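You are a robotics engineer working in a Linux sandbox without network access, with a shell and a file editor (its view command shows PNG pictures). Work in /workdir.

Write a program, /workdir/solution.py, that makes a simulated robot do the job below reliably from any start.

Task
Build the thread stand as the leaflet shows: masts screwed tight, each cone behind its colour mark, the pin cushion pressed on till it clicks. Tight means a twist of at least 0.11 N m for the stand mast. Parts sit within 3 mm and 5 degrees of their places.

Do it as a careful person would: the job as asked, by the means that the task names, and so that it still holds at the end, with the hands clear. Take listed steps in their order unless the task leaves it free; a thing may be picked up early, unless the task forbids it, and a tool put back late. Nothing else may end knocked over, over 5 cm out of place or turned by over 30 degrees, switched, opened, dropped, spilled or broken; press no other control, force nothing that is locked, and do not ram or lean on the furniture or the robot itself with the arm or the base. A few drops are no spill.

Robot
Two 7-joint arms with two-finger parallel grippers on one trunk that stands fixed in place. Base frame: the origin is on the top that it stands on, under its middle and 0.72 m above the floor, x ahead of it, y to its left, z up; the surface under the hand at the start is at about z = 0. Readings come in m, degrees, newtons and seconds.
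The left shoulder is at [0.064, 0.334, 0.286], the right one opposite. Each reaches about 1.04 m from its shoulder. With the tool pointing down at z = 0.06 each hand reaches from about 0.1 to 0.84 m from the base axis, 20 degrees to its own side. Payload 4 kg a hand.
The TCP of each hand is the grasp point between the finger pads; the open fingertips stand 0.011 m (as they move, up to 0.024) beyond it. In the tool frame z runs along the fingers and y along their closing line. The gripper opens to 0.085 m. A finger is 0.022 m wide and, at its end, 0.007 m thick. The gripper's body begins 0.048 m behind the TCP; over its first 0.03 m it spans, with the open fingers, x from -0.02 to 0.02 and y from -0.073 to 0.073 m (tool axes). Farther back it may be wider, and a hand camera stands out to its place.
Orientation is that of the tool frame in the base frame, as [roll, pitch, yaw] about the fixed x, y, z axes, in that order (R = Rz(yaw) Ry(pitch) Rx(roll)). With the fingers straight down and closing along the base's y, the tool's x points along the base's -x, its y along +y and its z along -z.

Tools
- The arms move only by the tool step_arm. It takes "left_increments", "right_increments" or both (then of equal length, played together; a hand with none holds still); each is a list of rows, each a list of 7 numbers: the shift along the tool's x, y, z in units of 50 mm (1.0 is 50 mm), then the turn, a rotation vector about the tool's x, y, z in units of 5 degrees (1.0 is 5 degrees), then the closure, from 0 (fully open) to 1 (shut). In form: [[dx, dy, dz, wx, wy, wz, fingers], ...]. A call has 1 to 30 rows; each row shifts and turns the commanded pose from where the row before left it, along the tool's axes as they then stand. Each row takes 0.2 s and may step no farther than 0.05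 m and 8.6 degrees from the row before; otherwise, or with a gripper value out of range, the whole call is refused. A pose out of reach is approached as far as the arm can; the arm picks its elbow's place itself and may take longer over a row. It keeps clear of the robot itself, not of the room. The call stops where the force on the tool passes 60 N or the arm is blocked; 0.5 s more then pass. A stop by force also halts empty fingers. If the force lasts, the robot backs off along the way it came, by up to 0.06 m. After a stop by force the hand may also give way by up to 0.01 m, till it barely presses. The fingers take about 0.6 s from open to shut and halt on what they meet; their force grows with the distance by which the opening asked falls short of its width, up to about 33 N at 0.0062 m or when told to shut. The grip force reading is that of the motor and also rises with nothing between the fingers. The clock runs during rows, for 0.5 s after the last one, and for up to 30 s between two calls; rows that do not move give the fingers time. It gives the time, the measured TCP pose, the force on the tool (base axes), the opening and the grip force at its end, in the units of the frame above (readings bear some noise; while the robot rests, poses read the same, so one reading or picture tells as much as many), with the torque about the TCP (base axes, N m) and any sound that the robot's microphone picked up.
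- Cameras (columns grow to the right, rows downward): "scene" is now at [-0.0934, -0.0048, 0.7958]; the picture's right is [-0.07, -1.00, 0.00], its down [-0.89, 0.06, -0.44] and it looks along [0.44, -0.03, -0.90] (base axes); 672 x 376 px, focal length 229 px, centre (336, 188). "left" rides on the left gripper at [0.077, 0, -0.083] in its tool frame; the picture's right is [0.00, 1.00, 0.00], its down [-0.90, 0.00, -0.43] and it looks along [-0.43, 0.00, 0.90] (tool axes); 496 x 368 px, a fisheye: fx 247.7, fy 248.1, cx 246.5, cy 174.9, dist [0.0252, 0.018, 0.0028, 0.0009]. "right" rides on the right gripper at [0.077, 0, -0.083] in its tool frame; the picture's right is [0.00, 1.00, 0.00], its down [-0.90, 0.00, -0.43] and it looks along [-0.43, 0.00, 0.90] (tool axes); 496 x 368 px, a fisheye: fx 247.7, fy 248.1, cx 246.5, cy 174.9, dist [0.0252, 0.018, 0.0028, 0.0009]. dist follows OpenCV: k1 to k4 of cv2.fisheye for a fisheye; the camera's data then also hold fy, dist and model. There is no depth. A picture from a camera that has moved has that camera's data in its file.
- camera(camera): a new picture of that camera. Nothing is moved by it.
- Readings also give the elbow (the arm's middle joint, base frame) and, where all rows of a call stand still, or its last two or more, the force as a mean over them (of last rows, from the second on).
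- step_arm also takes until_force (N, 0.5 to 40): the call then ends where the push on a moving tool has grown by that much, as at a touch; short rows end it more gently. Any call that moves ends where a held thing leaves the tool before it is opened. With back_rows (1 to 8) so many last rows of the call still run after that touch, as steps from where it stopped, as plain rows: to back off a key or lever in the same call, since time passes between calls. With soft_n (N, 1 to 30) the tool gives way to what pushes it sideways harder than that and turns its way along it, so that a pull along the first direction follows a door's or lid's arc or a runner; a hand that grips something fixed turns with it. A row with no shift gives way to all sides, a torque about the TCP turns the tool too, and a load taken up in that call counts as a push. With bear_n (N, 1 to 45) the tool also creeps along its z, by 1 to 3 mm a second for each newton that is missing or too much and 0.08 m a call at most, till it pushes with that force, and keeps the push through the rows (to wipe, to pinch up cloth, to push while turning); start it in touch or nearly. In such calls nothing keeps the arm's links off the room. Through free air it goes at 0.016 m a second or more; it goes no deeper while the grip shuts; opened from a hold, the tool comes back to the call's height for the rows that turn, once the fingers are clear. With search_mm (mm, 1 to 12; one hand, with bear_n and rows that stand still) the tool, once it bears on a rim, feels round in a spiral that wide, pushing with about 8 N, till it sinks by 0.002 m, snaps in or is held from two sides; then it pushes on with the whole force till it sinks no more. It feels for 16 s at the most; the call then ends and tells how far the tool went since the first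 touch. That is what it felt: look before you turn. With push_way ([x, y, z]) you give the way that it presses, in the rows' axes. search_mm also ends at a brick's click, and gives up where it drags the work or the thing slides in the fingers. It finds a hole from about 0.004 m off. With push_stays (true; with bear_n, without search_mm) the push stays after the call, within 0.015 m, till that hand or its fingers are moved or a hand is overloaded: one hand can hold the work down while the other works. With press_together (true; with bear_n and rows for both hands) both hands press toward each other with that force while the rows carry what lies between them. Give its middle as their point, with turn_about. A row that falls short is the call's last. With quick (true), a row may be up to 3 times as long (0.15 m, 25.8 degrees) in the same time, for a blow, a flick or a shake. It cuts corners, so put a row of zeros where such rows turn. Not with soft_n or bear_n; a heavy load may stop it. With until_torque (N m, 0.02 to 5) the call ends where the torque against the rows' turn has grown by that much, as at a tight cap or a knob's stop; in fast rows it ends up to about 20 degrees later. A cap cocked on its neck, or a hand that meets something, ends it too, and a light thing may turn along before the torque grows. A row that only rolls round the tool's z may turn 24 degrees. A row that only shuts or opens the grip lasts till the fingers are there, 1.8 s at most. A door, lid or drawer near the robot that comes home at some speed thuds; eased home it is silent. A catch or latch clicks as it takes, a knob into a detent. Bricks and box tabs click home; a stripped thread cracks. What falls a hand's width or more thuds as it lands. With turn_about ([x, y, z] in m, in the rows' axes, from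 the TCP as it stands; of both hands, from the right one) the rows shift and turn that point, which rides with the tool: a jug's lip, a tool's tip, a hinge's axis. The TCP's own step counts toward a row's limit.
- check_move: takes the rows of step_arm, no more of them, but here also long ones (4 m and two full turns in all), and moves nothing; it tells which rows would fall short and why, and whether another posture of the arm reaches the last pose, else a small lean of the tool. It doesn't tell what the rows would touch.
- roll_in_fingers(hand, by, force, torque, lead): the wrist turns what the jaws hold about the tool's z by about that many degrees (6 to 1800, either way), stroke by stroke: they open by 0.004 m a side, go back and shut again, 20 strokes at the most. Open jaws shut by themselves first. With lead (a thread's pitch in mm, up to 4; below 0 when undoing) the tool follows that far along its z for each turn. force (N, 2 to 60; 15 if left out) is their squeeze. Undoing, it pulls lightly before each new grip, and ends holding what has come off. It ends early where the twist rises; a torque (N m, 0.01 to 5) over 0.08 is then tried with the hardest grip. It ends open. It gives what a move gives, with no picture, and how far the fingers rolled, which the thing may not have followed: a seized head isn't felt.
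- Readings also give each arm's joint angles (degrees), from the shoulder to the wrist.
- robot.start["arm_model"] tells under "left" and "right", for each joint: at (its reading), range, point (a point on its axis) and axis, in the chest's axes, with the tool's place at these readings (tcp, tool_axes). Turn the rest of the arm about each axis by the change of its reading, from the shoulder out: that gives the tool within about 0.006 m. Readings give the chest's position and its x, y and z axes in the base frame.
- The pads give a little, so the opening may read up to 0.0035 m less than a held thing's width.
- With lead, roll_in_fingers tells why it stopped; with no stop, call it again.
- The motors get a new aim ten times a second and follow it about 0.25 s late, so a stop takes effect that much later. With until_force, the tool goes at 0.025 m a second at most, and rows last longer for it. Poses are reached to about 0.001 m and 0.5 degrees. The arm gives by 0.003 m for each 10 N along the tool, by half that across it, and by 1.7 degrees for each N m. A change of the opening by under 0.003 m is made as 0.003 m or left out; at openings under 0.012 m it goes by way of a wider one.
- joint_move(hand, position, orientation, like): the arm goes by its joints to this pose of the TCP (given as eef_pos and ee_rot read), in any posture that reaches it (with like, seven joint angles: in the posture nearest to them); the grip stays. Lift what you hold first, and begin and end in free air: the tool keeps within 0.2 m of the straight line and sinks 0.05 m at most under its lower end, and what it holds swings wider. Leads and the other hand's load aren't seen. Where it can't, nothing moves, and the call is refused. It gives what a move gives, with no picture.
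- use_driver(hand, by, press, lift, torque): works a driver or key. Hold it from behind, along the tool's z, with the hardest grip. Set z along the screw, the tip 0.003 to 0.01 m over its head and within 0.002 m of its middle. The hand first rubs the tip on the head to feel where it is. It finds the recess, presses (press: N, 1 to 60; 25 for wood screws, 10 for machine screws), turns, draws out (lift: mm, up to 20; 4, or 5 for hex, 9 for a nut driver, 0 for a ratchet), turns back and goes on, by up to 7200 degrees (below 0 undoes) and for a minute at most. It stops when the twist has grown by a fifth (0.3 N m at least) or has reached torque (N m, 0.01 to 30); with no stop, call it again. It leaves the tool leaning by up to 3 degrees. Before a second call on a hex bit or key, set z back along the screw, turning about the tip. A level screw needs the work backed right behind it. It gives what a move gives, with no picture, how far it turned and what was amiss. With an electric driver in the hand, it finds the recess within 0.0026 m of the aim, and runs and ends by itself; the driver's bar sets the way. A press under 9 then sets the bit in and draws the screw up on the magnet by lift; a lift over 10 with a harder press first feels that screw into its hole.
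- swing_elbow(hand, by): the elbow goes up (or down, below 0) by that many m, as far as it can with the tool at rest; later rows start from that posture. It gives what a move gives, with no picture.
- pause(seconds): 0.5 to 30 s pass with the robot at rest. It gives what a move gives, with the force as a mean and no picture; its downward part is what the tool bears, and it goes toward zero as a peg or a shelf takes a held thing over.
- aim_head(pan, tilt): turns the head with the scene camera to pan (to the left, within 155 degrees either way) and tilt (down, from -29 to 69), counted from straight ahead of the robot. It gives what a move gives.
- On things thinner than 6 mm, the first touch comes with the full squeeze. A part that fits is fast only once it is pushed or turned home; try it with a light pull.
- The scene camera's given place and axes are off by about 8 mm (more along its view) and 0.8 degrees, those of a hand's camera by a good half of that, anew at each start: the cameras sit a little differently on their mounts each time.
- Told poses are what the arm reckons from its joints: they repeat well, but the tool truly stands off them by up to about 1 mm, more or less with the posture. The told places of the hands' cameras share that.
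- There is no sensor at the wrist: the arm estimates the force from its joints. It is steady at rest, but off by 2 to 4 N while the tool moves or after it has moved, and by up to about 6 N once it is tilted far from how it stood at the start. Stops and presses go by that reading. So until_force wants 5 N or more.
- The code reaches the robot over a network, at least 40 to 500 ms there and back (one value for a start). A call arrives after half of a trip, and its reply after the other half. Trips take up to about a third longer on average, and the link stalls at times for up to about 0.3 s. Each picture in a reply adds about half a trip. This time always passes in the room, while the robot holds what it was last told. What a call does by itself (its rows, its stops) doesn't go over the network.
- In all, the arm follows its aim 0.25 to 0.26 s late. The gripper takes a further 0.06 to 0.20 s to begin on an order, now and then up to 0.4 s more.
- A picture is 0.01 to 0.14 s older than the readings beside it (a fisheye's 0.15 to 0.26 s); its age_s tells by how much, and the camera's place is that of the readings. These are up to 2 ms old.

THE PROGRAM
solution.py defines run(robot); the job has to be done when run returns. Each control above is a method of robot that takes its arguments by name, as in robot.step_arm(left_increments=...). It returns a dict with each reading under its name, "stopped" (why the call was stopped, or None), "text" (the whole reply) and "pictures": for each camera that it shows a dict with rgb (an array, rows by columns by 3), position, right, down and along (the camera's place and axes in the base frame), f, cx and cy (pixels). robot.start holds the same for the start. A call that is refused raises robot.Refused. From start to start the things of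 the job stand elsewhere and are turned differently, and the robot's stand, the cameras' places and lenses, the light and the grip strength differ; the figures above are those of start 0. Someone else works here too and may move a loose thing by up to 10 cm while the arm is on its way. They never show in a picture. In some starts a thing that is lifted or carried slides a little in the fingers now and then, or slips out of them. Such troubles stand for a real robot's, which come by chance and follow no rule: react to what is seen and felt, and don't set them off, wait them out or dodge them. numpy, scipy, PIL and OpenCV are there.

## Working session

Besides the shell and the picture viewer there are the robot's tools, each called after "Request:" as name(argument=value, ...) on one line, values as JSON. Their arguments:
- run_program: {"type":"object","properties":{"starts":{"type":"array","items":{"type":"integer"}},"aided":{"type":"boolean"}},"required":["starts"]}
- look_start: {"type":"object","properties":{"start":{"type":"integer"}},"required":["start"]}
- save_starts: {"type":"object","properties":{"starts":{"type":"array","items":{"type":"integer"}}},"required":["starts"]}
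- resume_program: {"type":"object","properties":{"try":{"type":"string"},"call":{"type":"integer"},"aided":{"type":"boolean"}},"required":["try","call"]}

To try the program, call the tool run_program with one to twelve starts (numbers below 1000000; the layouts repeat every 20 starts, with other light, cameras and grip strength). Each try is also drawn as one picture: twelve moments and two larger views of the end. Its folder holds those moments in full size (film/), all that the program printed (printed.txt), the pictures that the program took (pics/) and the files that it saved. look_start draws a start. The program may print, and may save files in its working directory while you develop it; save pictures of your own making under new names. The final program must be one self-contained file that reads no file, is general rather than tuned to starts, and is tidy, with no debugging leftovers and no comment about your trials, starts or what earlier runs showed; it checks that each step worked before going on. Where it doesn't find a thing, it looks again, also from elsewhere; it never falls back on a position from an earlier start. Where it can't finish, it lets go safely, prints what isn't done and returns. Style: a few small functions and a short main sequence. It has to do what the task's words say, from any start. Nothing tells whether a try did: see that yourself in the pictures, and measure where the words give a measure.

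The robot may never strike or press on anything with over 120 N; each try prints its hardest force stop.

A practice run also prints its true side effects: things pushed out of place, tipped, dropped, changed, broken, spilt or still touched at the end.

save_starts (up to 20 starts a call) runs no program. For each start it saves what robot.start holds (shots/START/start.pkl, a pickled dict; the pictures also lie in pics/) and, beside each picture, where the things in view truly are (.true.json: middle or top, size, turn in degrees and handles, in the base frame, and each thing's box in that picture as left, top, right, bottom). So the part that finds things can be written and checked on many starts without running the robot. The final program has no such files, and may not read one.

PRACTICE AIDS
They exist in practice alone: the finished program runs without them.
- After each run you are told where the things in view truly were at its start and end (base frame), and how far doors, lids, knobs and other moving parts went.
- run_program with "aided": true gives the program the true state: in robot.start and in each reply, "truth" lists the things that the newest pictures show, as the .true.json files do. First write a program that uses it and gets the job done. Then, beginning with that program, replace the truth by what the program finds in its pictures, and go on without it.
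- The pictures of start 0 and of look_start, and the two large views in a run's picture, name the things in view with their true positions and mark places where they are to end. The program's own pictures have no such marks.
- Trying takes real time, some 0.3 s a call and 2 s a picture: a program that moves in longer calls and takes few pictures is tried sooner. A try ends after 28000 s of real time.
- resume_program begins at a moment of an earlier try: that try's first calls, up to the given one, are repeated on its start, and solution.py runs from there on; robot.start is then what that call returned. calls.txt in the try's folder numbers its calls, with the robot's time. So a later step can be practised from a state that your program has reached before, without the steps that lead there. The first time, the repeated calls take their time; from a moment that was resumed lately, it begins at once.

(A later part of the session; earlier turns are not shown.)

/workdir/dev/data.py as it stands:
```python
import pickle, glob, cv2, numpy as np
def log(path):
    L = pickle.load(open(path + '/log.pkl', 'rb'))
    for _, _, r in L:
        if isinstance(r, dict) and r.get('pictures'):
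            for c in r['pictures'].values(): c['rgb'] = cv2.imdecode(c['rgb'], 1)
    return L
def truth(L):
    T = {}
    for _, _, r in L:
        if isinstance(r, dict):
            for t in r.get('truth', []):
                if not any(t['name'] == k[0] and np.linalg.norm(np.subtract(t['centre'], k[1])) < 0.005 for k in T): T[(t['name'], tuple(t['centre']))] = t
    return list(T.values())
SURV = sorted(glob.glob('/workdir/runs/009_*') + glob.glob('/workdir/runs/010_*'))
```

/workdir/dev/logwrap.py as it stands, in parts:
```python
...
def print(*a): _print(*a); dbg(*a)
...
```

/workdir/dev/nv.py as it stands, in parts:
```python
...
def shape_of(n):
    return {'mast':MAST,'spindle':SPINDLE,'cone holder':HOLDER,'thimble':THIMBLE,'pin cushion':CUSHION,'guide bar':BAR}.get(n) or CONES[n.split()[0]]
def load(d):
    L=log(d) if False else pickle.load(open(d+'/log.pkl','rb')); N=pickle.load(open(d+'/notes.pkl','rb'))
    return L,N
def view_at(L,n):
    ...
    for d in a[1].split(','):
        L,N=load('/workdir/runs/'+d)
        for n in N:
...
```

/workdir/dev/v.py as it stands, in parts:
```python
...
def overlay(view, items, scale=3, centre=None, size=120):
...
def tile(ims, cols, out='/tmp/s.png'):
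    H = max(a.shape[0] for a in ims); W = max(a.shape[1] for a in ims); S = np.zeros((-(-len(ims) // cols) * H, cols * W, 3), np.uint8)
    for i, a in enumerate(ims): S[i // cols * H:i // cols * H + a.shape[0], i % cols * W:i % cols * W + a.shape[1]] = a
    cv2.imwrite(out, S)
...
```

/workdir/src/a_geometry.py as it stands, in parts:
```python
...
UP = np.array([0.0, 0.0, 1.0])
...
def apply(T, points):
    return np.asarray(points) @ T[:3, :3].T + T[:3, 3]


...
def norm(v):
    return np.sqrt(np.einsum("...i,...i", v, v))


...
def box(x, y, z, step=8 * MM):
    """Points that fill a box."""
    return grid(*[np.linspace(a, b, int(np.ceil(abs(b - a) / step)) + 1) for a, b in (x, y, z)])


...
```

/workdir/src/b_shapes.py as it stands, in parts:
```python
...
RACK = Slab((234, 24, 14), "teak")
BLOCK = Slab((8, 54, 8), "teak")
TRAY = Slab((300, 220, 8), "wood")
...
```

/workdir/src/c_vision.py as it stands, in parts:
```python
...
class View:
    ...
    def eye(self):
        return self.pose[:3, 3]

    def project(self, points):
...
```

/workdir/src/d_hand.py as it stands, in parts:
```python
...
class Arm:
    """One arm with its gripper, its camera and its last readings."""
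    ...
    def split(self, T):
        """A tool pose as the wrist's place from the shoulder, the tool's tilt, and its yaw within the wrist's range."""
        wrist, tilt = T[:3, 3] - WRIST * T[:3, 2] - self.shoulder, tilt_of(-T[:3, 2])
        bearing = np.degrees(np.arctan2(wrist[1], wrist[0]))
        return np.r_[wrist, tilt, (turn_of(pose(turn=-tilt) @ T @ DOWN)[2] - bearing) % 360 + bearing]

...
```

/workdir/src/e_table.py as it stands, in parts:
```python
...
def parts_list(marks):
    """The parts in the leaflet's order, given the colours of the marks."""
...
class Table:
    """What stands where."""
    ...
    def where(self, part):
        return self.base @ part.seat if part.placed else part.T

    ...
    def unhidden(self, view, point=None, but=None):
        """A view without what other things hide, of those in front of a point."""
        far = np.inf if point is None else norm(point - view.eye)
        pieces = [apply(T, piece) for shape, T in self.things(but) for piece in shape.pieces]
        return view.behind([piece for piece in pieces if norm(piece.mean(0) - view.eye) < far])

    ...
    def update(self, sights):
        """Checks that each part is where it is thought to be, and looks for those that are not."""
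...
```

```bash
cd /workdir && for r in 017_start20 017_start1 017_start3 017_start6; do echo == $r; grep -n -B3 "left the tool" runs/$r/dev.txt | cut -c1-330; done
```

```text
== 017_start20
563-   #383 step_arm right t=855.3 [0.2301, -0.4909, 0.0405] [-179.8, 19.9, -40.0] F[1.6, 0.5, 0.1] T[-0.15, 0.23, 0.19] o=0.0363 g=0.1 j=[-33, 35, 14, 127, -10, 39, 14] {'right_increments': 5, 'until_force': 10}   (1.2s)
564-   #384 step_arm right t=856.3 [0.23, -0.491, 0.0406] [-179.8, 19.9, -40.0] F[1.6, 0.3, 0.5] T[-0.15, 0.23, 0.19] o=0.0185 g=34.6 j=[-32, 35, 14, 127, -10, 39, 14] {'right_increments': 1}   (1.2s)
565-   #385 step_arm right t=858.1 [0.2305, -0.4912, 0.0702] [-179.8, 19.9, -40.0] F[2.5, 3.9, -3.2] T[-0.51, 0.53, 0.15] o=0.0185 g=34.7 j=[-31, 31, 15, 126, -8, 44, 13] {'right_increments': 6}   (2.0s)
566:   #386 step_arm right t=860.0 [0.2589, -0.4304, 0.0855] [-178.6, 15.5, -17.4] F[1.4, -1.6, -2.1] T[0.16, 0.36, 0.01] o=0.0 g=25.3 j=[-19, 24, 9, 131, -4, 40, 13] {'right_increments': 30} stopped in row 8 (right hand): the held thing left the tool; the commanded pose is now the measured one  (2.2s)
== 017_start1
432-   #295 step_arm left t=703.0 [0.3839, 0.2425, 0.0752] [-179.8, 10.0, -89.9] F[-0.5, -0.7, 1.0] T[-0.02, -0.06, 0.09] o=0.0389 g=0.2 j=[9, 30, -20, 122, 32, 38, 37] {'left_increments': 4}   (0.8s)
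433-   #296 step_arm left t=704.8 [0.3835, 0.2425, 0.0448] [-179.9, 10.0, -89.9] F[-0.4, 0.1, 2.7] T[-0.1, -0.08, 0.21] o=0.0389 g=0.1 j=[11, 34, -17, 123, 36, 33, 33] {'left_increments': 6, 'until_force': 10}   (1.0s)
434-   #297 step_arm left t=706.0 [0.3834, 0.2425, 0.0449] [-179.8, 10.0, -89.9] F[-0.7, 0.1, 3.0] T[-0.09, -0.1, 0.22] o=0.0204 g=39.0 j=[11, 34, -17, 124, 36, 33, 33] {'left_increments': 1}   (1.1s)
435:   #298 step_arm left t=707.4 [0.3834, 0.2427, 0.0756] [-179.8, 10.0, -89.9] F[-0.2, -0.9, 0.3] T[0.06, -0.06, -0.11] o=0.0 g=31.0 j=[8, 30, -20, 122, 32, 38, 37] {'left_increments': 6} stopped in row 6 (left hand): the held thing left the tool; the commanded pose is now the measured one  (1.3s)
== 017_start3
304-   #211 step_arm left t=618.5 [0.2913, 0.2949, 0.0681] [-179.9, 10.0, -9.9] F[1.5, 0.2, -1.5] T[-0.31, 0.33, -0.08] o=0.008 g=28.8 j=[-20, 31, -38, 134, 31, 36, -34] {'left_increments': 1}   (1.9s)
305-   #212 step_arm left t=620.6 [0.2914, 0.2947, 0.098] [-179.9, 10.0, -9.9] F[0.0, -0.6, -2.1] T[-0.29, -0.03, -0.22] o=0.008 g=29.0 j=[-24, 27, -43, 132, 26, 42, -28] {'left_increments': 6}   (2.6s)
306-   #213 step_arm left t=627.6 [0.2899, -0.0092, 0.1114] [-178.7, 7.0, -107.6] F[1.7, -0.9, -1.1] T[-0.1, 0.16, -0.1] o=0.008 g=28.9 j=[24, 45, -58, 105, 48, 64, 4] {'left_increments': 30}   (7.0s)
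307:   #214 step_arm left t=629.3 [0.2899, -0.053, 0.1112] [-179.4, 8.8, -122.2] F[1.5, 0.0, 1.3] T[-0.09, 0.13, -0.22] o=0.0 g=23.9 j=[30, 50, -60, 97, 52, 71, 15] {'left_increments': 10} stopped in row 5 (left hand): the held thing left the tool; the commanded pose is now the measured one  (1.6s)
--
465-   #323 step_arm left t=885.7 [0.4344, 0.2952, 0.0687] [-179.9, 20.2, 0.3] F[-0.5, 1.4, -1.6] T[-0.51, -0.05, -0.15] o=0.0256 g=0.1 j=[2, 42, -3, 98, 1, 60, -5] {'left_increments': 7, 'until_force': 10}   (1.4s)
466-   #324 step_arm left t=887.4 [0.4342, 0.2951, 0.0686] [-179.9, 20.2, 0.3] F[-0.6, 1.3, -1.5] T[-0.51, -0.05, -0.15] o=0.008 g=28.7 j=[2, 42, -3, 98, 1, 60, -5] {'left_increments': 1}   (1.5s)
467-   #325 step_arm left t=889.5 [0.4343, 0.2953, 0.098] [-179.9, 20.2, 0.3] F[0.9, 1.1, -2.6] T[-0.37, 0.21, -0.18] o=0.008 g=29.5 j=[2, 39, -3, 97, 0, 64, -5] {'left_increments': 6}   (2.6s)
468:   #326 step_arm left t=893.6 [0.2811, 0.0649, 0.1049] [180.0, 18.2, 26.8] F[-0.3, 1.7, -1.4] T[-0.41, 0.07, -0.03] o=0.0 g=22.9 j=[30, 29, -7, 117, -18, 45, -49] {'left_increments': 30} stopped in row 17 (left hand): the held thing left the tool; the commanded pose is now the measured one  (4.0s)
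== 017_start6
175-   #122 step_arm right t=329.5 [0.3537, -0.2443, 0.1245] [-179.8, 0.2, 19.8] F[-1.6, -1.7, 0.2] T[0.24, -0.36, 0.17] o=0.0403 g=0.1 j=[20, 17, 6, 127, -3, 36, 7] {'right_increments': 11, 'until_force': 10}   (1.4s)
176-   #123 step_arm right t=330.7 [0.3537, -0.2443, 0.1244] [-179.8, 0.1, 20.3] F[-1.3, -2.3, 0.9] T[0.31, -0.31, 0.14] o=0.0216 g=35.9 j=[20, 17, 6, 127, -3, 36, 8] {'right_increments': 1}   (1.1s)
177-   #124 step_arm right t=332.5 [0.3535, -0.2443, 0.1543] [-179.8, 0.1, 20.3] F[-1.0, -1.0, -0.2] T[0.24, -0.22, -0.03] o=0.0216 g=35.9 j=[20, 13, 6, 125, -2, 43, 7] {'right_increments': 6}   (1.5s)
178:   #125 step_arm right t=336.5 [0.4358, -0.034, 0.178] [-180.0, 0.1, 31.7] F[-0.9, -2.5, -0.2] T[0.47, -0.14, -0.03] o=0.0 g=26.4 j=[39, 30, 1, 91, -1, 59, -6] {'right_increments': 18} stopped in row 18 (right hand): the held thing left the tool; the commanded pose is now the measured one  (3.1s)
```

```bash
cd /workdir && sed -n '/Trouble: the spindle/,$p' runs/017_start3/dev.txt | grep -v "^   #" | sed -n '1,45p' | cut -c1-200; cat dev/v.py
```

```text
Trouble: the spindle has slipped out of the fingers
base [ 0.25755812 -0.09167807] [0.65]
   still spindle True True 0.5 [0. 0. 0.]
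   still spindle False False 0.59 [0. 0. 0.]
   still spindle False False 0.37 [0. 0. 0.]
   still cone holder False False 0.65 [ 0.  -1.5  0. ]
   still cone holder False False 0.66 [1.5 0.  0. ]
   still cone holder False False 0.63 [0.  1.5 0. ]
   still cone holder False False 0.57 [0. 0. 0.]
   still thimble False False 0.83 [0. 0. 0.]
   still pin cushion False False 0.72 [0. 0. 0.]
   still blue cone False False 0.74 [0. 0. 0.]
   still red cone False False 0.67 [-1.5  0.   0. ]
   still cream cone False False 0.63 [0. 0. 0.]
   still green cone False False 0.71 [0. 0. 0.]
   still guide bar False False 0.73 [1.5 0.  0. ]
found spindle 0.35 [ 0.302  -0.0551  0.0236] [-82. -16.   0.]
==  spindle
   sharpen spindle 0.53 [-2.2 -7.2 -0. ] [-82.2 -14.    0. ] [0.53, 0.5]
   plan right 30 stop 0 11.4 6.5 5.0 [ 0.292 -0.08   0.006] [0. 0. 0.]
   sharpen spindle 0.34 [-2.9  6.   0. ] [-82.1 -14.7   0. ] [0.34]
   base 0.6 [ 0.2  0.1 -0.2]
   align spindle score [0.08] hold change [-1.6 -0.4 -0. ] [ 0.  0. -0.] off [ 0.5 -0.5 45.2] base z -0.2
   base 0.62 [-0.1  0.1 -0.1]
   align spindle score [0.03] hold change [-0.6 -3.   0. ] [ 0. -0.  0.] off [ 0.7  2.9 20. ] base z -0.1
   insert spindle short 19.9 [1.2 0.5] [ 0.5 -0.8  0. ]
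   base 0.62 [ 0.  -0.  -0.1]
   align spindle score [0.06] hold change [ 0.2 -0.1  0. ] [-0.  -0.1 -0. ] off [-3.2 -2.3 19.7] base z -0.1
   insert spindle short 19.2 [-0.2 -0.4] [-0.7 -0.9  0. ]
   groped spindle short 14.3 [1.1 0.4] [1.  0.8 2.4]
   base 0.62 [ 0.1 -0.1 -0.1]
   align spindle score [0.] hold change [-0.3  1.  -0. ] [-0.1 -0.1 -0. ] off [-1.  -0.3 19.9] base z -0.1
   insert spindle short 13.9 [-0.   0.5] [ 0.3 -1.4 -0.1]
   groped spindle short -4.1 [1.8 1.4] [ 1.5 -1.8  5.1]
   base 0.6 [-0.  -0.  -0.3]
   check spindle 0.38 [ 0.4 -0.2 -0.2] [ 0.  -0.6 -0. ]
==  spindle
   plan left -10 stop 0 1.4 0.9 0.4 [ 0.224 -0.103  0.006] [0. 0. 0.]
   sharpen spindle 0.62 [-0.6 -0.7 -0. ] [0. 0. 0.] [0.62]
   base 0.66 [-1.1  0.1  0.2]
   align spindle score [0.64] hold change [-0.  0. -0.] [ 0.  -0.1 -0. ] off [ 0.7 -0.3 45.1] base z 0.2
   base 0.6 [0.3 0.  0.4]
   align spindle score [0.51] hold change [-0.4  0.9 -0. ] [-0.1  0.2 -0. ] off [ 0.7 -0.5 19.7] base z 0.4
   insert spindle short 0.2 [-0.3 -0.4] [ 0.9 -0.4  1.7]
   base 0.67 [-0.3  0.1  0.1]
import sys, glob, time
sys.path.insert(0, '/workdir/dev')
from data import *
exec(''.join(open(f).read() for f in sorted(glob.glob('/workdir/src/[a-e]_*.py'))))
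def dbg(*a): print(*a)
np.set_printoptions(precision=2, suppress=True, linewidth=220)
def toolpose(r, h): 
    T = np.eye(4); T[:3, :3] = Rotation.from_euler('xyz', r[h + '_ee_rot'], degrees=True).as_matrix(); T[:3, 3] = r[h + '_eef_pos']; return T
def overlay(view, items, scale=3, centre=None, size=120):
    im = cv2.resize(np.ascontiguousarray(view.picture['rgb'][:, :, ::-1]), None, fx=scale, fy=scale, interpolation=cv2.INTER_CUBIC)
    m = cv2.resize(view.open, None, fx=scale, fy=scale) < 0.5; im[m, 0] = np.minimum(im[m, 0].astype(int) + 60, 255)
    for shape, T in items:
        _, uv, _, n, spots, _ = sight(view, shape, T)
        for u, d in zip((uv + 0.5) * scale - 0.5, n):
            t = np.array([d[1], -d[0]]) * 1.5
            cv2.line(im, tuple(np.int32((u - t) * 16)), tuple(np.int32((u + t) * 16)), (255, 0, 255), 1, cv2.LINE_AA, 4)
    if centre is not None:
        u = (view.project(centre) + 0.5) * scale; im = cv2.getRectSubPix(im, (size * scale, size * scale), tuple(map(float, np.round(u))))
    return im[::-1, ::-1].copy() if 'dist' in view.picture else im
def tile(ims, cols, out='/tmp/s.png'):
    H = max(a.shape[0] for a in ims); W = max(a.shape[1] for a in ims); S = np.zeros((-(-len(ims) // cols) * H, cols * W, 3), np.uint8)
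    for i, a in enumerate(ims): S[i // cols * H:i // cols * H + a.shape[0], i % cols * W:i % cols * W + a.shape[1]] = a
    cv2.imwrite(out, S)
def views_of(L):
    mounts = {n: np.zeros(6) for n in ('left', 'right', 'scene')}; V = []; last = L[0][2]
    for i, (name, k, r) in enumerate(L):
        if isinstance(r, str): continue
        if 'left_eef_pos' in r: last = r
        if name == 'camera':
            h = k['camera']
            v = View(r['pictures'][h], mounts[h]).behind([apply(toolpose(last, h), b) for b in fingers(last[h + '_opening'])] if h != 'scene' else ())
            v.name, v.i, v.truth = h, i, r.get('truth', [])
            if h != 'scene': v.tool, v.opening = toolpose(last, h), last[h + '_opening']
            V.append(v)
    return V
def truepose(t, shape): return pose((*t['centre'][:2], t['foot_top_z'][0]), t['yaw'] * UP)
```

```bash
cd /workdir && sed -n '/Trouble: the mast/,$p' runs/017_start6/dev.txt | grep -v "still" | awk 'NR>55' | sed -n '1,50p' | cut -c1-230
```

```text
   #177 camera right  (0.7s)
   sharpen mast 0.49 [-1.7  0.2 -0. ] [-97.6  24.1   0. ] [0.49, 0.18]
   plan left 80 stop 0 21.2 10.7 10.5 [ 0.436 -0.034  0.024] [0. 0. 0.]
   #178 step_arm left t=466.2 [0.4176, 0.4985, 0.3297] [179.9, 0.1, -44.8] F[-0.7, 3.4, 2.6] T[-0.19, -0.27, 0.01] o=0.0396 g=0.0 j=[-26, 12, -1, 89, 0, 79, 70] {'left_increments': 1}   (3.2s)
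   #179 step_arm right t=471.2 [0.4164, -0.499, 0.3301] [179.8, 0.0, 44.9] F[-0.6, 1.1, 1.3] T[-0.09, -0.03, 0.02] o=0.0852 g=0.0 j=[-62, 18, -50, 88, 14, 81, 57] {'right_increments': 22}   (2.5s)
   #180 joint_move right t=474.2 [0.4173, -0.4986, 0.3299] [-179.8, 0.1, 45.3] F[-1.5, 0.9, 0.3] T[-0.05, -0.2, -0.13] o=0.0852 g=0.2 j=[-25, 12, 0, 89, 0, 80, 71] {'position': [0.4175600369442935, -0.4990211220788728, 0.33], 'ori
   #181 step_arm left t=479.4 [0.401, 0.1027, 0.0913] [-179.9, 20.5, 76.0] F[0.1, -0.8, 1.5] T[0.27, -0.24, 0.18] o=0.0396 g=0.1 j=[16, 31, -3, 116, -34, 36, -66] {'left_increments': 23}   (2.5s)
   #182 camera left  (0.7s)
   sharpen mast 0.55 [ 2.  -1.4 -0. ] [-97.6  24.1   0. ] [0.55]
   #183 step_arm left t=481.0 [0.4031, 0.1002, 0.0787] [180.0, 20.5, 76.0] F[-0.4, 1.8, 2.0] T[-0.24, -0.18, 0.06] o=0.0396 g=0.0 j=[16, 33, -3, 116, -35, 34, -65] {'left_increments': 4}   (0.9s)
   #184 step_arm left t=483.6 [0.403, 0.1006, 0.0294] [-179.9, 20.5, 76.0] F[-0.6, 1.0, 1.4] T[-0.02, -0.37, 0.21] o=0.0396 g=0.0 j=[14, 40, -7, 117, -39, 26, -59] {'left_increments': 10, 'until_force': 10}   (1.3s)
   #185 step_arm left t=484.8 [0.4031, 0.1006, 0.0295] [-179.9, 20.5, 76.0] F[-0.3, 1.1, 1.7] T[-0.08, -0.36, 0.25] o=0.0216 g=35.7 j=[14, 40, -7, 117, -39, 26, -59] {'left_increments': 1}   (0.9s)
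   #186 step_arm left t=486.6 [0.4024, 0.1007, 0.0596] [-179.9, 20.5, 76.0] F[0.9, 0.6, 0.2] T[-0.04, -0.09, -0.21] o=0.0216 g=35.5 j=[15, 36, -4, 117, -36, 31, -63] {'left_increments': 6}   (1.4s)
   #187 step_arm left t=492.4 [0.4237, -0.0452, 0.1693] [179.2, -80.2, 42.8] F[-2.1, 1.1, 0.9] T[-0.09, -0.2, -0.27] o=0.0216 g=35.9 j=[99, 74, 47, 73, 28, 80, -122] {'left_increments': 26}   (5.5s)
   #188 camera left  (0.7s)
   base 0.04 [1.3 0.1 0.1]
Trouble: the base is not where it was
   #189 step_arm left t=499.3 [0.2585, -0.3718, 0.061] [179.8, 10.9, 56.3] F[0.4, 1.4, 2.0] T[-0.21, -0.25, -0.09] o=0.0216 g=35.7 j=[74, 67, 14, 38, -23, 70, -119] {'left_increments': 30}   (6.1s)
   #190 step_arm left t=500.1 [0.2586, -0.3717, 0.0608] [179.8, 10.9, 56.3] F[0.4, 1.4, 2.0] T[-0.21, -0.25, -0.09] o=0.0216 g=35.7 j=[74, 68, 14, 38, -23, 70, -119] {'left_increments': 1}   (0.8s)
   #191 step_arm left t=502.7 [0.2582, -0.3728, 0.0347] [179.8, 10.9, 56.3] F[0.2, 4.7, 6.5] T[-0.14, -0.18, -0.01] o=0.0216 g=35.7 j=[74, 69, 14, 39, -23, 67, -118] {'left_increments': 10, 'until_force': 6}   (2.7s)
   #192 step_arm left t=503.6 [0.2584, -0.3717, 0.0322] [179.8, 10.8, 56.3] F[0.0, 2.3, 4.8] T[-0.17, -0.54, -0.07] o=0.0403 g=0.1 j=[74, 69, 14, 39, -23, 67, -118] {'left_increments': 1}   (3.3s)
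   #193 step_arm left t=505.4 [0.2586, -0.3715, 0.077] [179.8, 10.9, 56.3] F[1.2, 2.3, 0.6] T[-0.33, 0.04, -0.02] o=0.0403 g=0.0 j=[74, 66, 14, 37, -22, 71, -120] {'left_increments': 6}   (2.4s)
   #194 step_arm left t=511.8 [0.4153, 0.4994, 0.3286] [180.0, 0.1, -44.8] F[-1.3, 0.2, 2.3] T[0.0, -0.49, 0.08] o=0.0403 g=0.1 j=[-2, 12, 30, 90, -6, 80, 77] {'left_increments': 29}   (3.8s)
   #195 joint_move left t=513.9 [0.4179, 0.4986, 0.33] [179.9, 0.2, -44.8] F[0.1, 1.8, 1.6] T[-0.05, -0.13, -0.05] o=0.0403 g=0.1 j=[-25, 12, 0, 89, 0, 80, 70] {'position': [0.4175600369442935, 0.4986211220788728, 0.33], 'orientat
   #196 step_arm left t=515.1 [0.4179, 0.4986, 0.3297] [179.9, 0.2, -44.8] F[0.1, 1.8, 1.5] T[-0.05, -0.13, -0.06] o=0.0852 g=0.0 j=[-25, 12, 0, 89, 0, 80, 70] {'left_increments': 1}   (0.7s)
   #197 step_arm right t=515.9 [0.4172, -0.4992, 0.3298] [-179.8, 0.1, 45.2] F[-1.6, 0.3, -0.7] T[0.03, -0.22, -0.11] o=0.0852 g=0.0 j=[-26, 12, 0, 89, 0, 80, 71] {'right_increments': 1}   (0.5s)
   #198 step_arm left t=520.9 [0.3021, -0.1038, 0.2102] [180.0, -0.1, 19.8] F[0.6, 0.8, 1.9] T[-0.1, -0.07, -0.02] o=0.0852 g=0.0 j=[49, 32, -19, 84, 11, 66, -90] {'left_increments': 22}   (2.9s)
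   #199 camera left  (0.7s)
   #200 step_arm left t=524.4 [0.302, -0.0133, 0.2297] [-179.8, -0.4, -44.9] F[-2.0, 1.8, 0.3] T[-0.12, -0.6, -0.12] o=0.0852 g=0.1 j=[28, 24, -38, 97, 16, 64, -25] {'left_increments': 14}   (2.1s)
   #201 camera left  (0.8s)
   #202 step_arm left t=528.0 [0.3023, -0.1042, 0.2101] [-179.9, 0.1, -110.1] F[-0.2, 1.9, 2.0] T[-0.07, -0.28, 0.13] o=0.0852 g=0.0 j=[32, 40, -51, 83, 31, 72, 24] {'left_increments': 14}   (2.0s)
   #203 camera left  (0.7s)
   #204 step_arm left t=531.6 [0.3032, -0.0142, 0.2302] [-179.7, 0.3, -175.2] F[-0.1, -0.9, -0.8] T[0.33, -0.38, -0.17] o=0.0852 g=0.1 j=[11, 39, -73, 96, 39, 75, 84] {'left_increments': 14}   (2.0s)
   #205 camera left  (0.6s)
   #206 step_arm left t=534.4 [0.3297, 0.1405, 0.2802] [-179.9, 0.0, -135.0] F[0.7, 1.0, 1.8] T[-0.13, 0.03, -0.09] o=0.0852 g=0.1 j=[-27, 21, -81, 105, 22, 73, 74] {'left_increments': 10}   (1.5s)
   #207 camera left  (0.7s)
   #208 step_arm left t=537.3 [0.4203, 0.2998, 0.2598] [-179.9, -0.2, -90.0] F[-1.3, 1.2, 1.9] T[-0.13, -0.44, 0.08] o=0.0852 g=0.2 j=[-45, 22, -67, 103, 22, 69, 62] {'left_increments': 11}   (1.7s)
   #209 camera left  (0.7s)
   #210 step_arm left t=540.5 [0.2602, 0.2999, 0.2604] [179.8, 0.1, -90.1] F[1.6, 1.6, 0.4] T[-0.01, 0.09, -0.07] o=0.0852 g=0.1 j=[-61, -20, -48, 124, -16, 70, 110] {'left_increments': 9}   (1.8s)
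   #211 camera left  (0.6s)
   #212 step_arm left t=544.7 [0.2797, 0.2997, 0.2795] [-179.7, 0.2, 0.1] F[-1.5, 1.5, 1.9] T[-0.1, -0.35, -0.13] o=0.0852 g=0.0 j=[-94, -38, -54, 119, -30, 86, 48] {'left_increments': 17}   (2.3s)
   #213 camera left  (0.6s)
   #214 step_arm left t=547.2 [0.4195, 0.3802, 0.2796] [180.0, -0.1, 0.1] F[-1.1, 0.5, 0.8] T[-0.22, -0.28, -0.03] o=0.0852 g=0.1 j=[-133, -34, -88, 100, -34, 83, 50] {'left_increments': 9}   (1.4s)
   #215 camera left  (0.6s)
   #216 step_arm left t=550.2 [0.3301, 0.4597, 0.3296] [179.9, 0.0, -44.7] F[0.4, 1.0, 0.6] T[-0.07, -0.15, -0.02] o=0.0852 g=0.0 j=[-125, -11, -85, 102, -11, 79, 87] {'left_increments': 11}   (1.6s)
   #217 camera left  (0.6s)
   #218 step_arm left t=552.5 [0.417, 0.499, 0.3296] [-179.9, 0.0, -45.1] F[-1.4, 0.3, 2.4] T[-0.06, -0.43, -0.2] o=0.0852 g=0.0 j=[-158, -26, -104, 88, -25, 86, 99] {'left_increments': 7}   (1.2s)
   #219 joint_move left t=559.1 [0.4175, 0.4992, 0.3305] [179.9, -0.2, -44.7] F[-3.1, 2.0, 2.4] T[-0.33, -0.65, -0.08] o=0.0852 g=0.0 j=[-26, 12, 0, 89, 0, 80, 70] {'position': [0.4175600369442935, 0.4986211220788728, 0.33], 'orie
   #220 step_arm right t=563.7 [0.3068, -0.0039, 0.2095] [-179.9, -0.2, -20.2] F[-3.1, 0.5, 0.0] T[0.09, -0.4, 0.04] o=0.0852 g=0.0 j=[36, 21, -23, 101, 10, 59, -83] {'right_increments': 20}   (3.3s)
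   #221 camera right  (0.7s)
```

```bash
cd /workdir/dev && cat > nv2.py <<'E'
"""nv2.py RUN from to [size scale cols] : overlays of the notes in a range of calls"""
from nv import *
a=sys.argv; size,scale,cols=[int(x) for x in (a[4:]+['120','2','5'][len(a[4:]):])]
L,N=load('/workdir/runs/'+a[1]); ims=[]
for n in N:
    if int(a[2])<=n['i']<=int(a[3]):
        v=view_at(L,n); s=shape_of(n['name']); c=apply(n['T'],s.height/2*UP)
        im=overlay(v,[(s,n['T'])],scale,c,size); cv2.putText(im,'%d %s'%(v.i,n['what']),(3,12),0,0.4,(0,255,255)); ims.append(im)
        print(v.i,n['what'],c*1000,[ (t['centre'],t['yaw']) for t in v.truth if n['name'].split()[-1] in t['name'] and norm(np.array(t['centre'])-c)<0.05])
tile(ims,cols)
E
OMP_NUM_THREADS=1 python3 nv2.py 017_start3 215 305 160 2 4
```

```text
267 inspect [300.58 -62.19  23.57] [([0.298, -0.062, 0.024], 10.0)]
270 sharpen [297.44 -56.23  23.57] [([0.298, -0.062, 0.024], 10.0)]
276 align [292.38 -80.8   80.98] [([0.29, -0.08, 0.075], -111.0)]
278 align [292.45 -77.24  55.81] [([0.289, -0.079, 0.05], -111.0)]
281 inserted [290.64 -81.52  55.71] [([0.289, -0.08, 0.05], -114.0)]
284 align [288.67 -82.52  55.58] [([0.288, -0.081, 0.05], -114.0)]
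289 inserted [293.1  -80.35  50.3 ] [([0.29, -0.079, 0.05], -118.0)]
292 align [291.19 -80.71  55.75] [([0.288, -0.078, 0.056], -117.0)]
297 inserted [293.73 -77.68  31.52] [([0.284, -0.069, 0.039], -122.0)]
300 check [291.92 -80.46  35.53] [([0.286, -0.071, 0.024], -131.0)]
304 sharpen [358.72 294.8   38.52] [([0.36, 0.295, 0.038], 90.0)]
```

View /tmp/s.png

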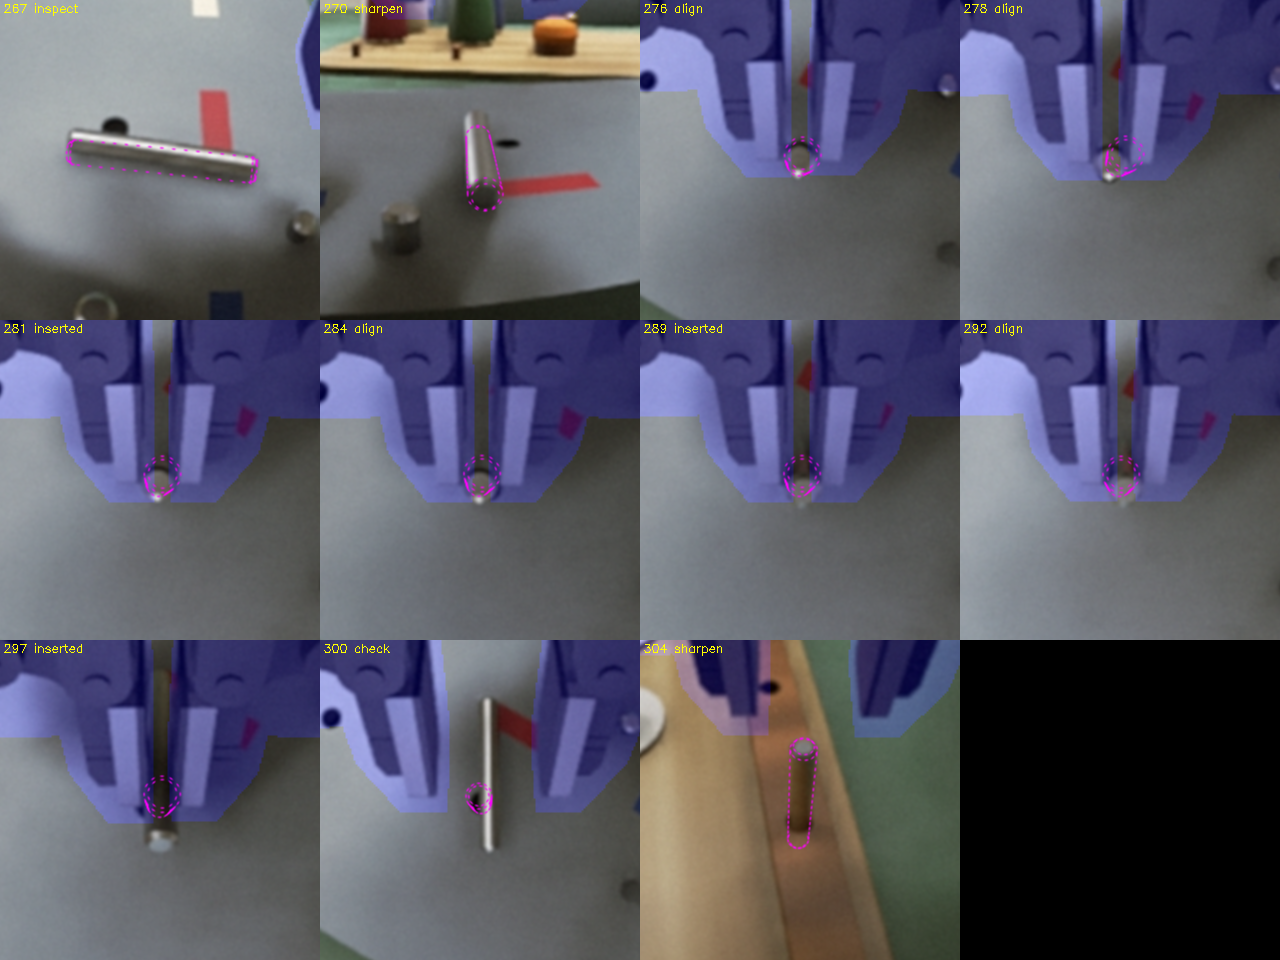

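```bash
cd /workdir && grep -h "align\|insert\|==" runs/017_start20/dev.txt | grep -v "^   #" | sed -n '9,20p' | cut -c1-170; echo; grep -h "align" runs/017_start{1,2,3,5,6,20}/dev.txt | python3 -c "
import sys,re,numpy as np
for l in sys.stdin:
    g=[np.array(x.split(),float) for x in re.findall(r'\[([^\]]*)\]',l)]
    if g[0][0]<0.35 or np.linalg.norm(g[1])>1.8 or np.linalg.norm(g[2])>2: print(l.strip()[:150])
"; cd dev; OMP_NUM_THREADS=1 python3 nv2.py 017_start20 218 262 130 2 5
```

```text
==  spindle
   align spindle score [0.67] hold change [-1.3  0.9 -0.1] [-0.   0.3 -0. ] off [-0.7  1.9 45.2] base z 0.9
   align spindle score [0.48] hold change [-0.9  0.9 -0. ] [-0.   0.3 -0. ] off [-0.3  0.3 21. ] base z 1.0
   insert spindle short 5.9 [-0.2 -0.3] [ 1.1 -1.7  0.5]
==  spindle
   align spindle score [0.27] hold change [-0.1  0.3 -0. ] [ 0.   0.1 -0. ] off [ 3.8 -1.  45.1] base z -0.1
   align spindle score [0.35] hold change [-0.4  0.7 -0. ] [-0.1  0.1 -0. ] off [ 0.2  0.7 19.6] base z -0.0
   insert spindle short 12.7 [ 0.5 -0.2] [-1.   0.9 -0.5]
   align spindle score [0.33] hold change [-0.5  0.7 -0. ] [-0.   0.2 -0. ] off [ 1.3 -0.2 20. ] base z -0.0
   insert spindle short -0.1 [0.4 0.1] [-0.9 -0.8  0.9]
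==  spindle
   align spindle score [0.64] hold change [0.5 0.3 0. ] [-0.   0.4  0. ] off [-1.5  0.5 44.9] base z 0.1

align spindle score [0.33] hold change [0.4 1.2 0. ] [-0.2 -0.  -0. ] off [-1.9  0.3 45.3] base z 0.2
align cone holder score [0.31] hold change [-2.2 -0.5 -0.1] [-0.1  0.   0. ] off [ 2.3 -1.  75.4] base z 0.4
align cone holder score [0.32] hold change [-0.2  0.4 -2.2] [-0.1 -0.3 -0. ] off [-1.8  0.7 48.9] base z 0.6
align cone holder score [0.23] hold change [ 0.6  0.4 -2.2] [-0.   0.4 -0. ] off [-1.   1.4 51.7] base z 0.5
align red cone score [0.58] hold change [ 2.   1.9 -0.2] [-0.1 -1.6  0. ] off [ 0.1 -2.4 71.9] base z -0.0
align red cone score [0.61] hold change [ 2.3  1.6 -0.1] [-0.2 -1.8  0. ] off [-0.1 -0.4 47.2] base z -0.0
align green cone score [0.6] hold change [ 2.   0.4 -0. ] [-0.3 -1.1 -0. ] off [-1.   0.3 72.2] base z 0.2
align guide bar score [0.78] hold change [-0.6  0.3 -2.2] [ 0.  -0.2 -0.2] off [ 0.  -1.4 40.7] base z -0.0
align guide bar score [0.78] hold change [-0.2  0.3 -2.2] [-0.  -0.3 -0.3] off [ 0.1  0.  17.8] base z 0.2
align spindle score [0.34] hold change [0.1 0.6 0. ] [-0.   0.5 -0. ] off [ 0.7  0.3 19.8] base z 0.2
align spindle score [0.24] hold change [0.2 1.3 0. ] [-0.3  0.2 -0. ] off [-0.3 -0.2 44.4] base z 0.2
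align spindle score [0.28] hold change [0.3 1.7 0. ] [-0.2  0.2 -0. ] off [-0.1 -0.2 19.7] base z 0.3
align red cone score [0.47] hold change [2.  0.4 0.1] [-0.2 -0.4  0. ] off [-0.8  0.4 72.6] base z 0.5
align red cone score [0.49] hold change [2.2 1.1 0.1] [ 0.3 -1.1  0. ] off [ 0.5 -0.2 48.2] base z 0.1
align spindle score [0.08] hold change [-1.6 -0.4 -0. ] [ 0.  0. -0.] off [ 0.5 -0.5 45.2] base z -0.2
align spindle score [0.03] hold change [-0.6 -3.   0. ] [ 0. -0.  0.] off [ 0.7  2.9 20. ] base z -0.1
align spindle score [0.06] hold change [ 0.2 -0.1  0. ] [-0.  -0.1 -0. ] off [-3.2 -2.3 19.7] base z -0.1
align spindle score [0.] hold change [-0.3  1.  -0. ] [-0.1 -0.1 -0. ] off [-1.  -0.3 19.9] base z -0.1
align spindle score [0.13] hold change [0.  0.1 0. ] [-0.1  0.1 -0. ] off [ 1.4  0.4 44.7] base z 0.1
align spindle score [0.32] hold change [-1.1  0.7 -0. ] [-0.1  0.5 -0. ] off [-0.6 -0.1 20.2] base z 0.3
align blue cone score [0.5] hold change [-1.8 -0.2 -0.1] [0.1 0.1 0. ] off [ 0.4  1.7 71.8] base z 0.1
align red cone score [0.66] hold change [ 2.  -0.7  0.1] [-0.1 -1.6 -0. ] off [-2.1 -0.7 72.4] base z 0.1
align red cone score [0.65] hold change [ 2.2 -1.   0.1] [-0.  -1.5 -0. ] off [ 0.1 -0.  47.6] base z -0.2
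align cream cone score [0.45] hold change [ 1.5 -1.   0. ] [-0.1 -1.2 -0. ] off [ 0.   0.4 47.5] base z 0.2
align mast score [0.43] hold change [ 2.1 -0.9  0.2] [-0.5 -0.1 -0. ] off [-2.2 -0.3 38.5] base z -0.5
align spindle score [0.27] hold change [-0.1  0.3 -0. ] [ 0.   0.1 -0. ] off [ 3.8 -1.  45.1] base z -0.1
align spindle score [0.33] hold change [-0.5  0.7 -0. ] [-0.   0.2 -0. ] off [ 1.3 -0.2 20. ] base z -0.0
229 check [ 157.41 -263.33   87.38] [([0.158, -0.263, 0.089], -172.0)]
234 sharpen [218.18 244.95  37.59] [([0.22, 0.245, 0.038], 90.0)]
241 align [ 383.77 -190.35   81.74] [([0.382, -0.189, 0.082], -155.0)]
243 align [ 384.48 -191.98   57.7 ] [([0.383, -0.19, 0.058], -155.0)]
246 inserted [ 383.7  -193.29   42.73] [([0.383, -0.191, 0.043], -155.0)]
249 check [ 384.12 -192.61   35.85] [([0.383, -0.192, 0.036], -152.0)]
252 sharpen [289.28 244.36  37.48] [([0.29, 0.245, 0.038], 90.0)]
259 align [ 314.54 -196.01   80.98] [([0.314, -0.197, 0.081], -40.0)]
261 align [ 311.21 -194.25   55.57] [([0.311, -0.195, 0.056], -40.0)]
```

View /tmp/s.png

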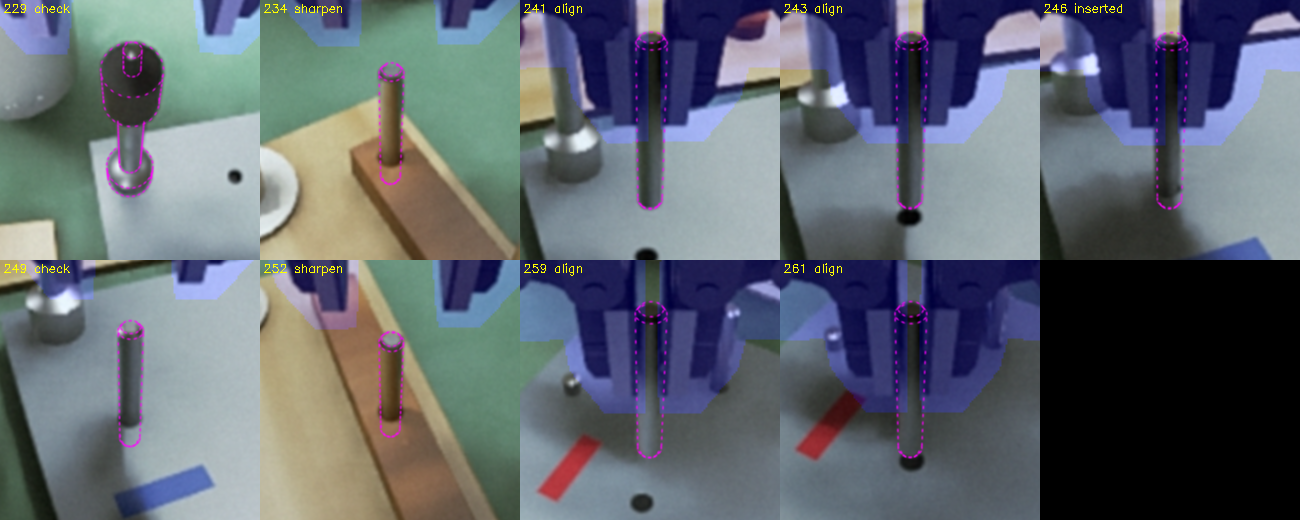

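```bash
cd /workdir/dev && cat > sv.py <<'E'
"""rebuild surveys from a log"""
from nv import *
class Rb:
    def __init__(s,L): s.start=L[0][2]
class Run:
    def __init__(s,d):
        s.L,s.N=load('/workdir/runs/'+d); s.S=pickle.load(open('/workdir/runs/'+d+'/surveys.pkl','rb')); s.arms=[Arm(Rb(s.L),h) for h in('left','right')]
        s.cams=[i for i,(n,k,r) in enumerate(s.L) if n=='camera' and k['camera']!='scene']
    def sights(s,k): return [[view_at(s.L,dict(i=i,mount=m)) for i,m in vs] for vs in s.S[k]['sights']]
    def first(s):
        M={s.L[vs[0][0]][1]['camera']:vs[0][1] for vs in s.S[0]['sights']}
        return [view_at(s.L,dict(i=i,mount=M[s.L[i][1]['camera']])) for i in s.cams[:20]]
    def table(s,k):
        S=s.S[k]; t=Table(s.arms); t.base=S['base']; t.trays=[(TRAY,T) for T in S['trays']]; t.racks=list(zip((RACK,BLOCK,BLOCK),S['racks'])); t.clutter=np.float32(S['clutter'])
        t.parts=parts_list([p[0].split()[0] for p in S['parts'][12:16]])
        for p,q in zip(t.parts,S['parts']): p.T,p.racked,p.placed,p.done,p.seat=q[1:6]
        return t
def true_of(sights,name):
    out={}
    for vs in sights:
        for v in vs:
            for t in v.truth:
                if name.split()[-1] in t['name'] and ('holder' in name)==('holder' in t['name']) and 'board' not in t['name']: out[tuple(t['centre'])]=t
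    return list(out.values())
def slips(L): return [i for i,(n,k,r) in enumerate(L) if isinstance(r,dict) and 'left the tool' in r.get('text','')]
E
cat > t20.py <<'E'
from sv import *
def since(self, earlier):
    view=copy.copy(self)
    points = apply(self.pose, box((-0.7,0.7),(-0.6,0.6),(1,1),0.3)) - self.eye
    points = self.eye + points[points[:,2]<-0.3] ; points = self.eye + (points-self.eye)*(0.01-self.eye[2])/(points-self.eye)[:,2:]
    H=cv2.findHomography(earlier.project(points), self.project(points))[0]
    old=cv2.warpPerspective(earlier.lines*earlier.open[...,None],H,self.open.shape[::-1])
    size=norm(self.lines)+1e-6
    same=np.max([(np.roll(old,s,(0,1))*self.lines).sum(-1) for s in itertools.product((-1,0,1),repeat=2)],0)/size**2
    view.lines=self.lines*(1-same).clip(0,1)[...,None]
    return view
ims=[]
for d,k in (('017_start20',1),('017_start3',2),('017_start6',1)):
    R=Run(d); F=R.first(); t0=R.table(0); t0.update(R.sights(0)) if False else None
    t=R.table(k); S=R.sights(k)
    tt=R.table(1); 
    lost=[p for p in t.parts if t.where(p) is None][0]
    tr=true_of(S,lost.name); print(d,lost.name,[x['centre'] for x in tr])
    tip=np.array(R.L[slips(R.L)[k-1]][2]['left_eef_pos' if 'left_increments' in R.L[slips(R.L)[k-1]][1] else 'right_eef_pos'])
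    c=min([np.array(x['centre']) for x in tr if x['centre'][2]<0.03],key=lambda c:norm(c-tip))
    vs=sorted(sum(S,[]),key=lambda v:norm(v.project(c)-(250,150)))[:2]
    for v in vs:
        e=min(F,key=lambda f:abs(f.told-v.told).sum()); print(abs(e.told-v.told).max().round(4))
        w=t.unhidden(since(v,e))
        im=np.hstack([v.picture['rgb'][...,::-1],np.dstack([np.uint8(255*norm(w.lines)*w.open)]*3)]); im[:,496:,0][w.open<0.5]=80
        ims.append(cv2.resize(im,None,fx=0.7,fy=0.7,interpolation=cv2.INTER_AREA))
tile(ims,2)
E
OMP_NUM_THREADS=1 python3 t20.py
```

```text
017_start20 thimble [[0.262, -0.426, 0.017]]
0.0049
0.0062
017_start3 spindle [[0.36, -0.058, 0.036], [0.286, -0.071, 0.024], [0.223, -0.103, 0.036], [0.289, 0.038, 0.004]]
0.0135
0.0135Traceback (most recent call last):
  File "/workdir/dev/t20.py", line 17, in <module>
    lost=[p for p in t.parts if t.where(p) is None][0]
         ~~~~~~~~~~~~~~~~~~~~~~~~~~~~~~~~~~~~~~~~~~^^^
IndexError: list index out of range
```

View /tmp/s.png

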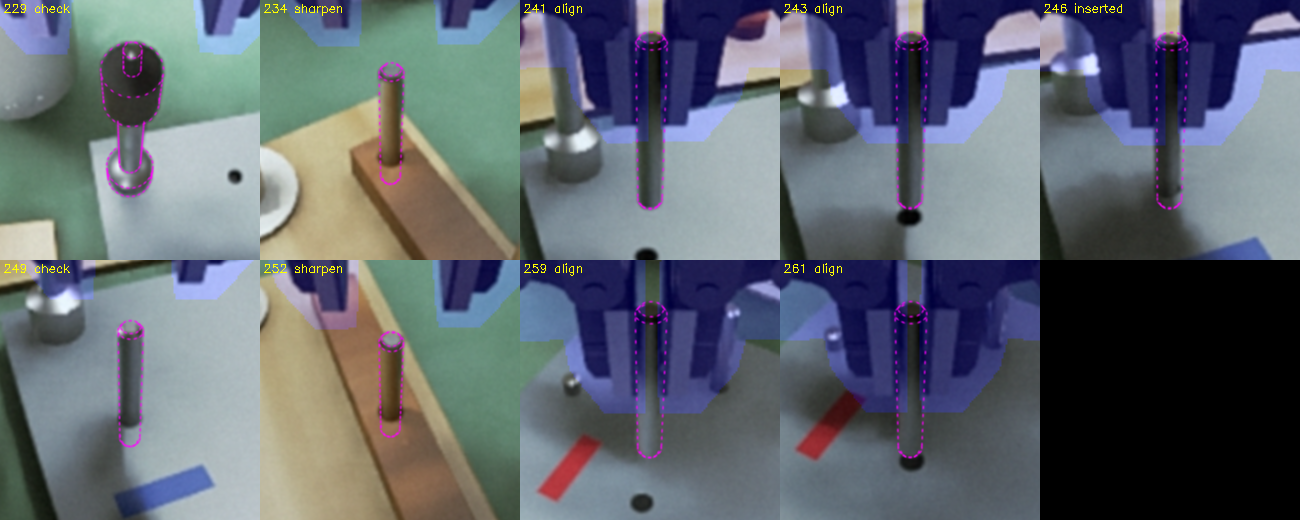

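```bash
cd /workdir/dev && sed -i "s/    lost=\[p for p in t.parts if t.where(p) is None\]\[0\]/    lost=[p for p in t.parts if not p.done][0]/" t20.py && OMP_NUM_THREADS=1 python3 t20.py
```

```text
017_start20 thimble [[0.262, -0.426, 0.017]]
0.0049
0.0062
017_start3 spindle [[0.36, -0.058, 0.036], [0.286, -0.071, 0.024], [0.223, -0.103, 0.036], [0.289, 0.038, 0.004]]
0.0135
0.0135
017_start6 mast [[0.209, 0.041, 0.089], [0.394, 0.063, 0.021]]
0.0085
0.0051
```

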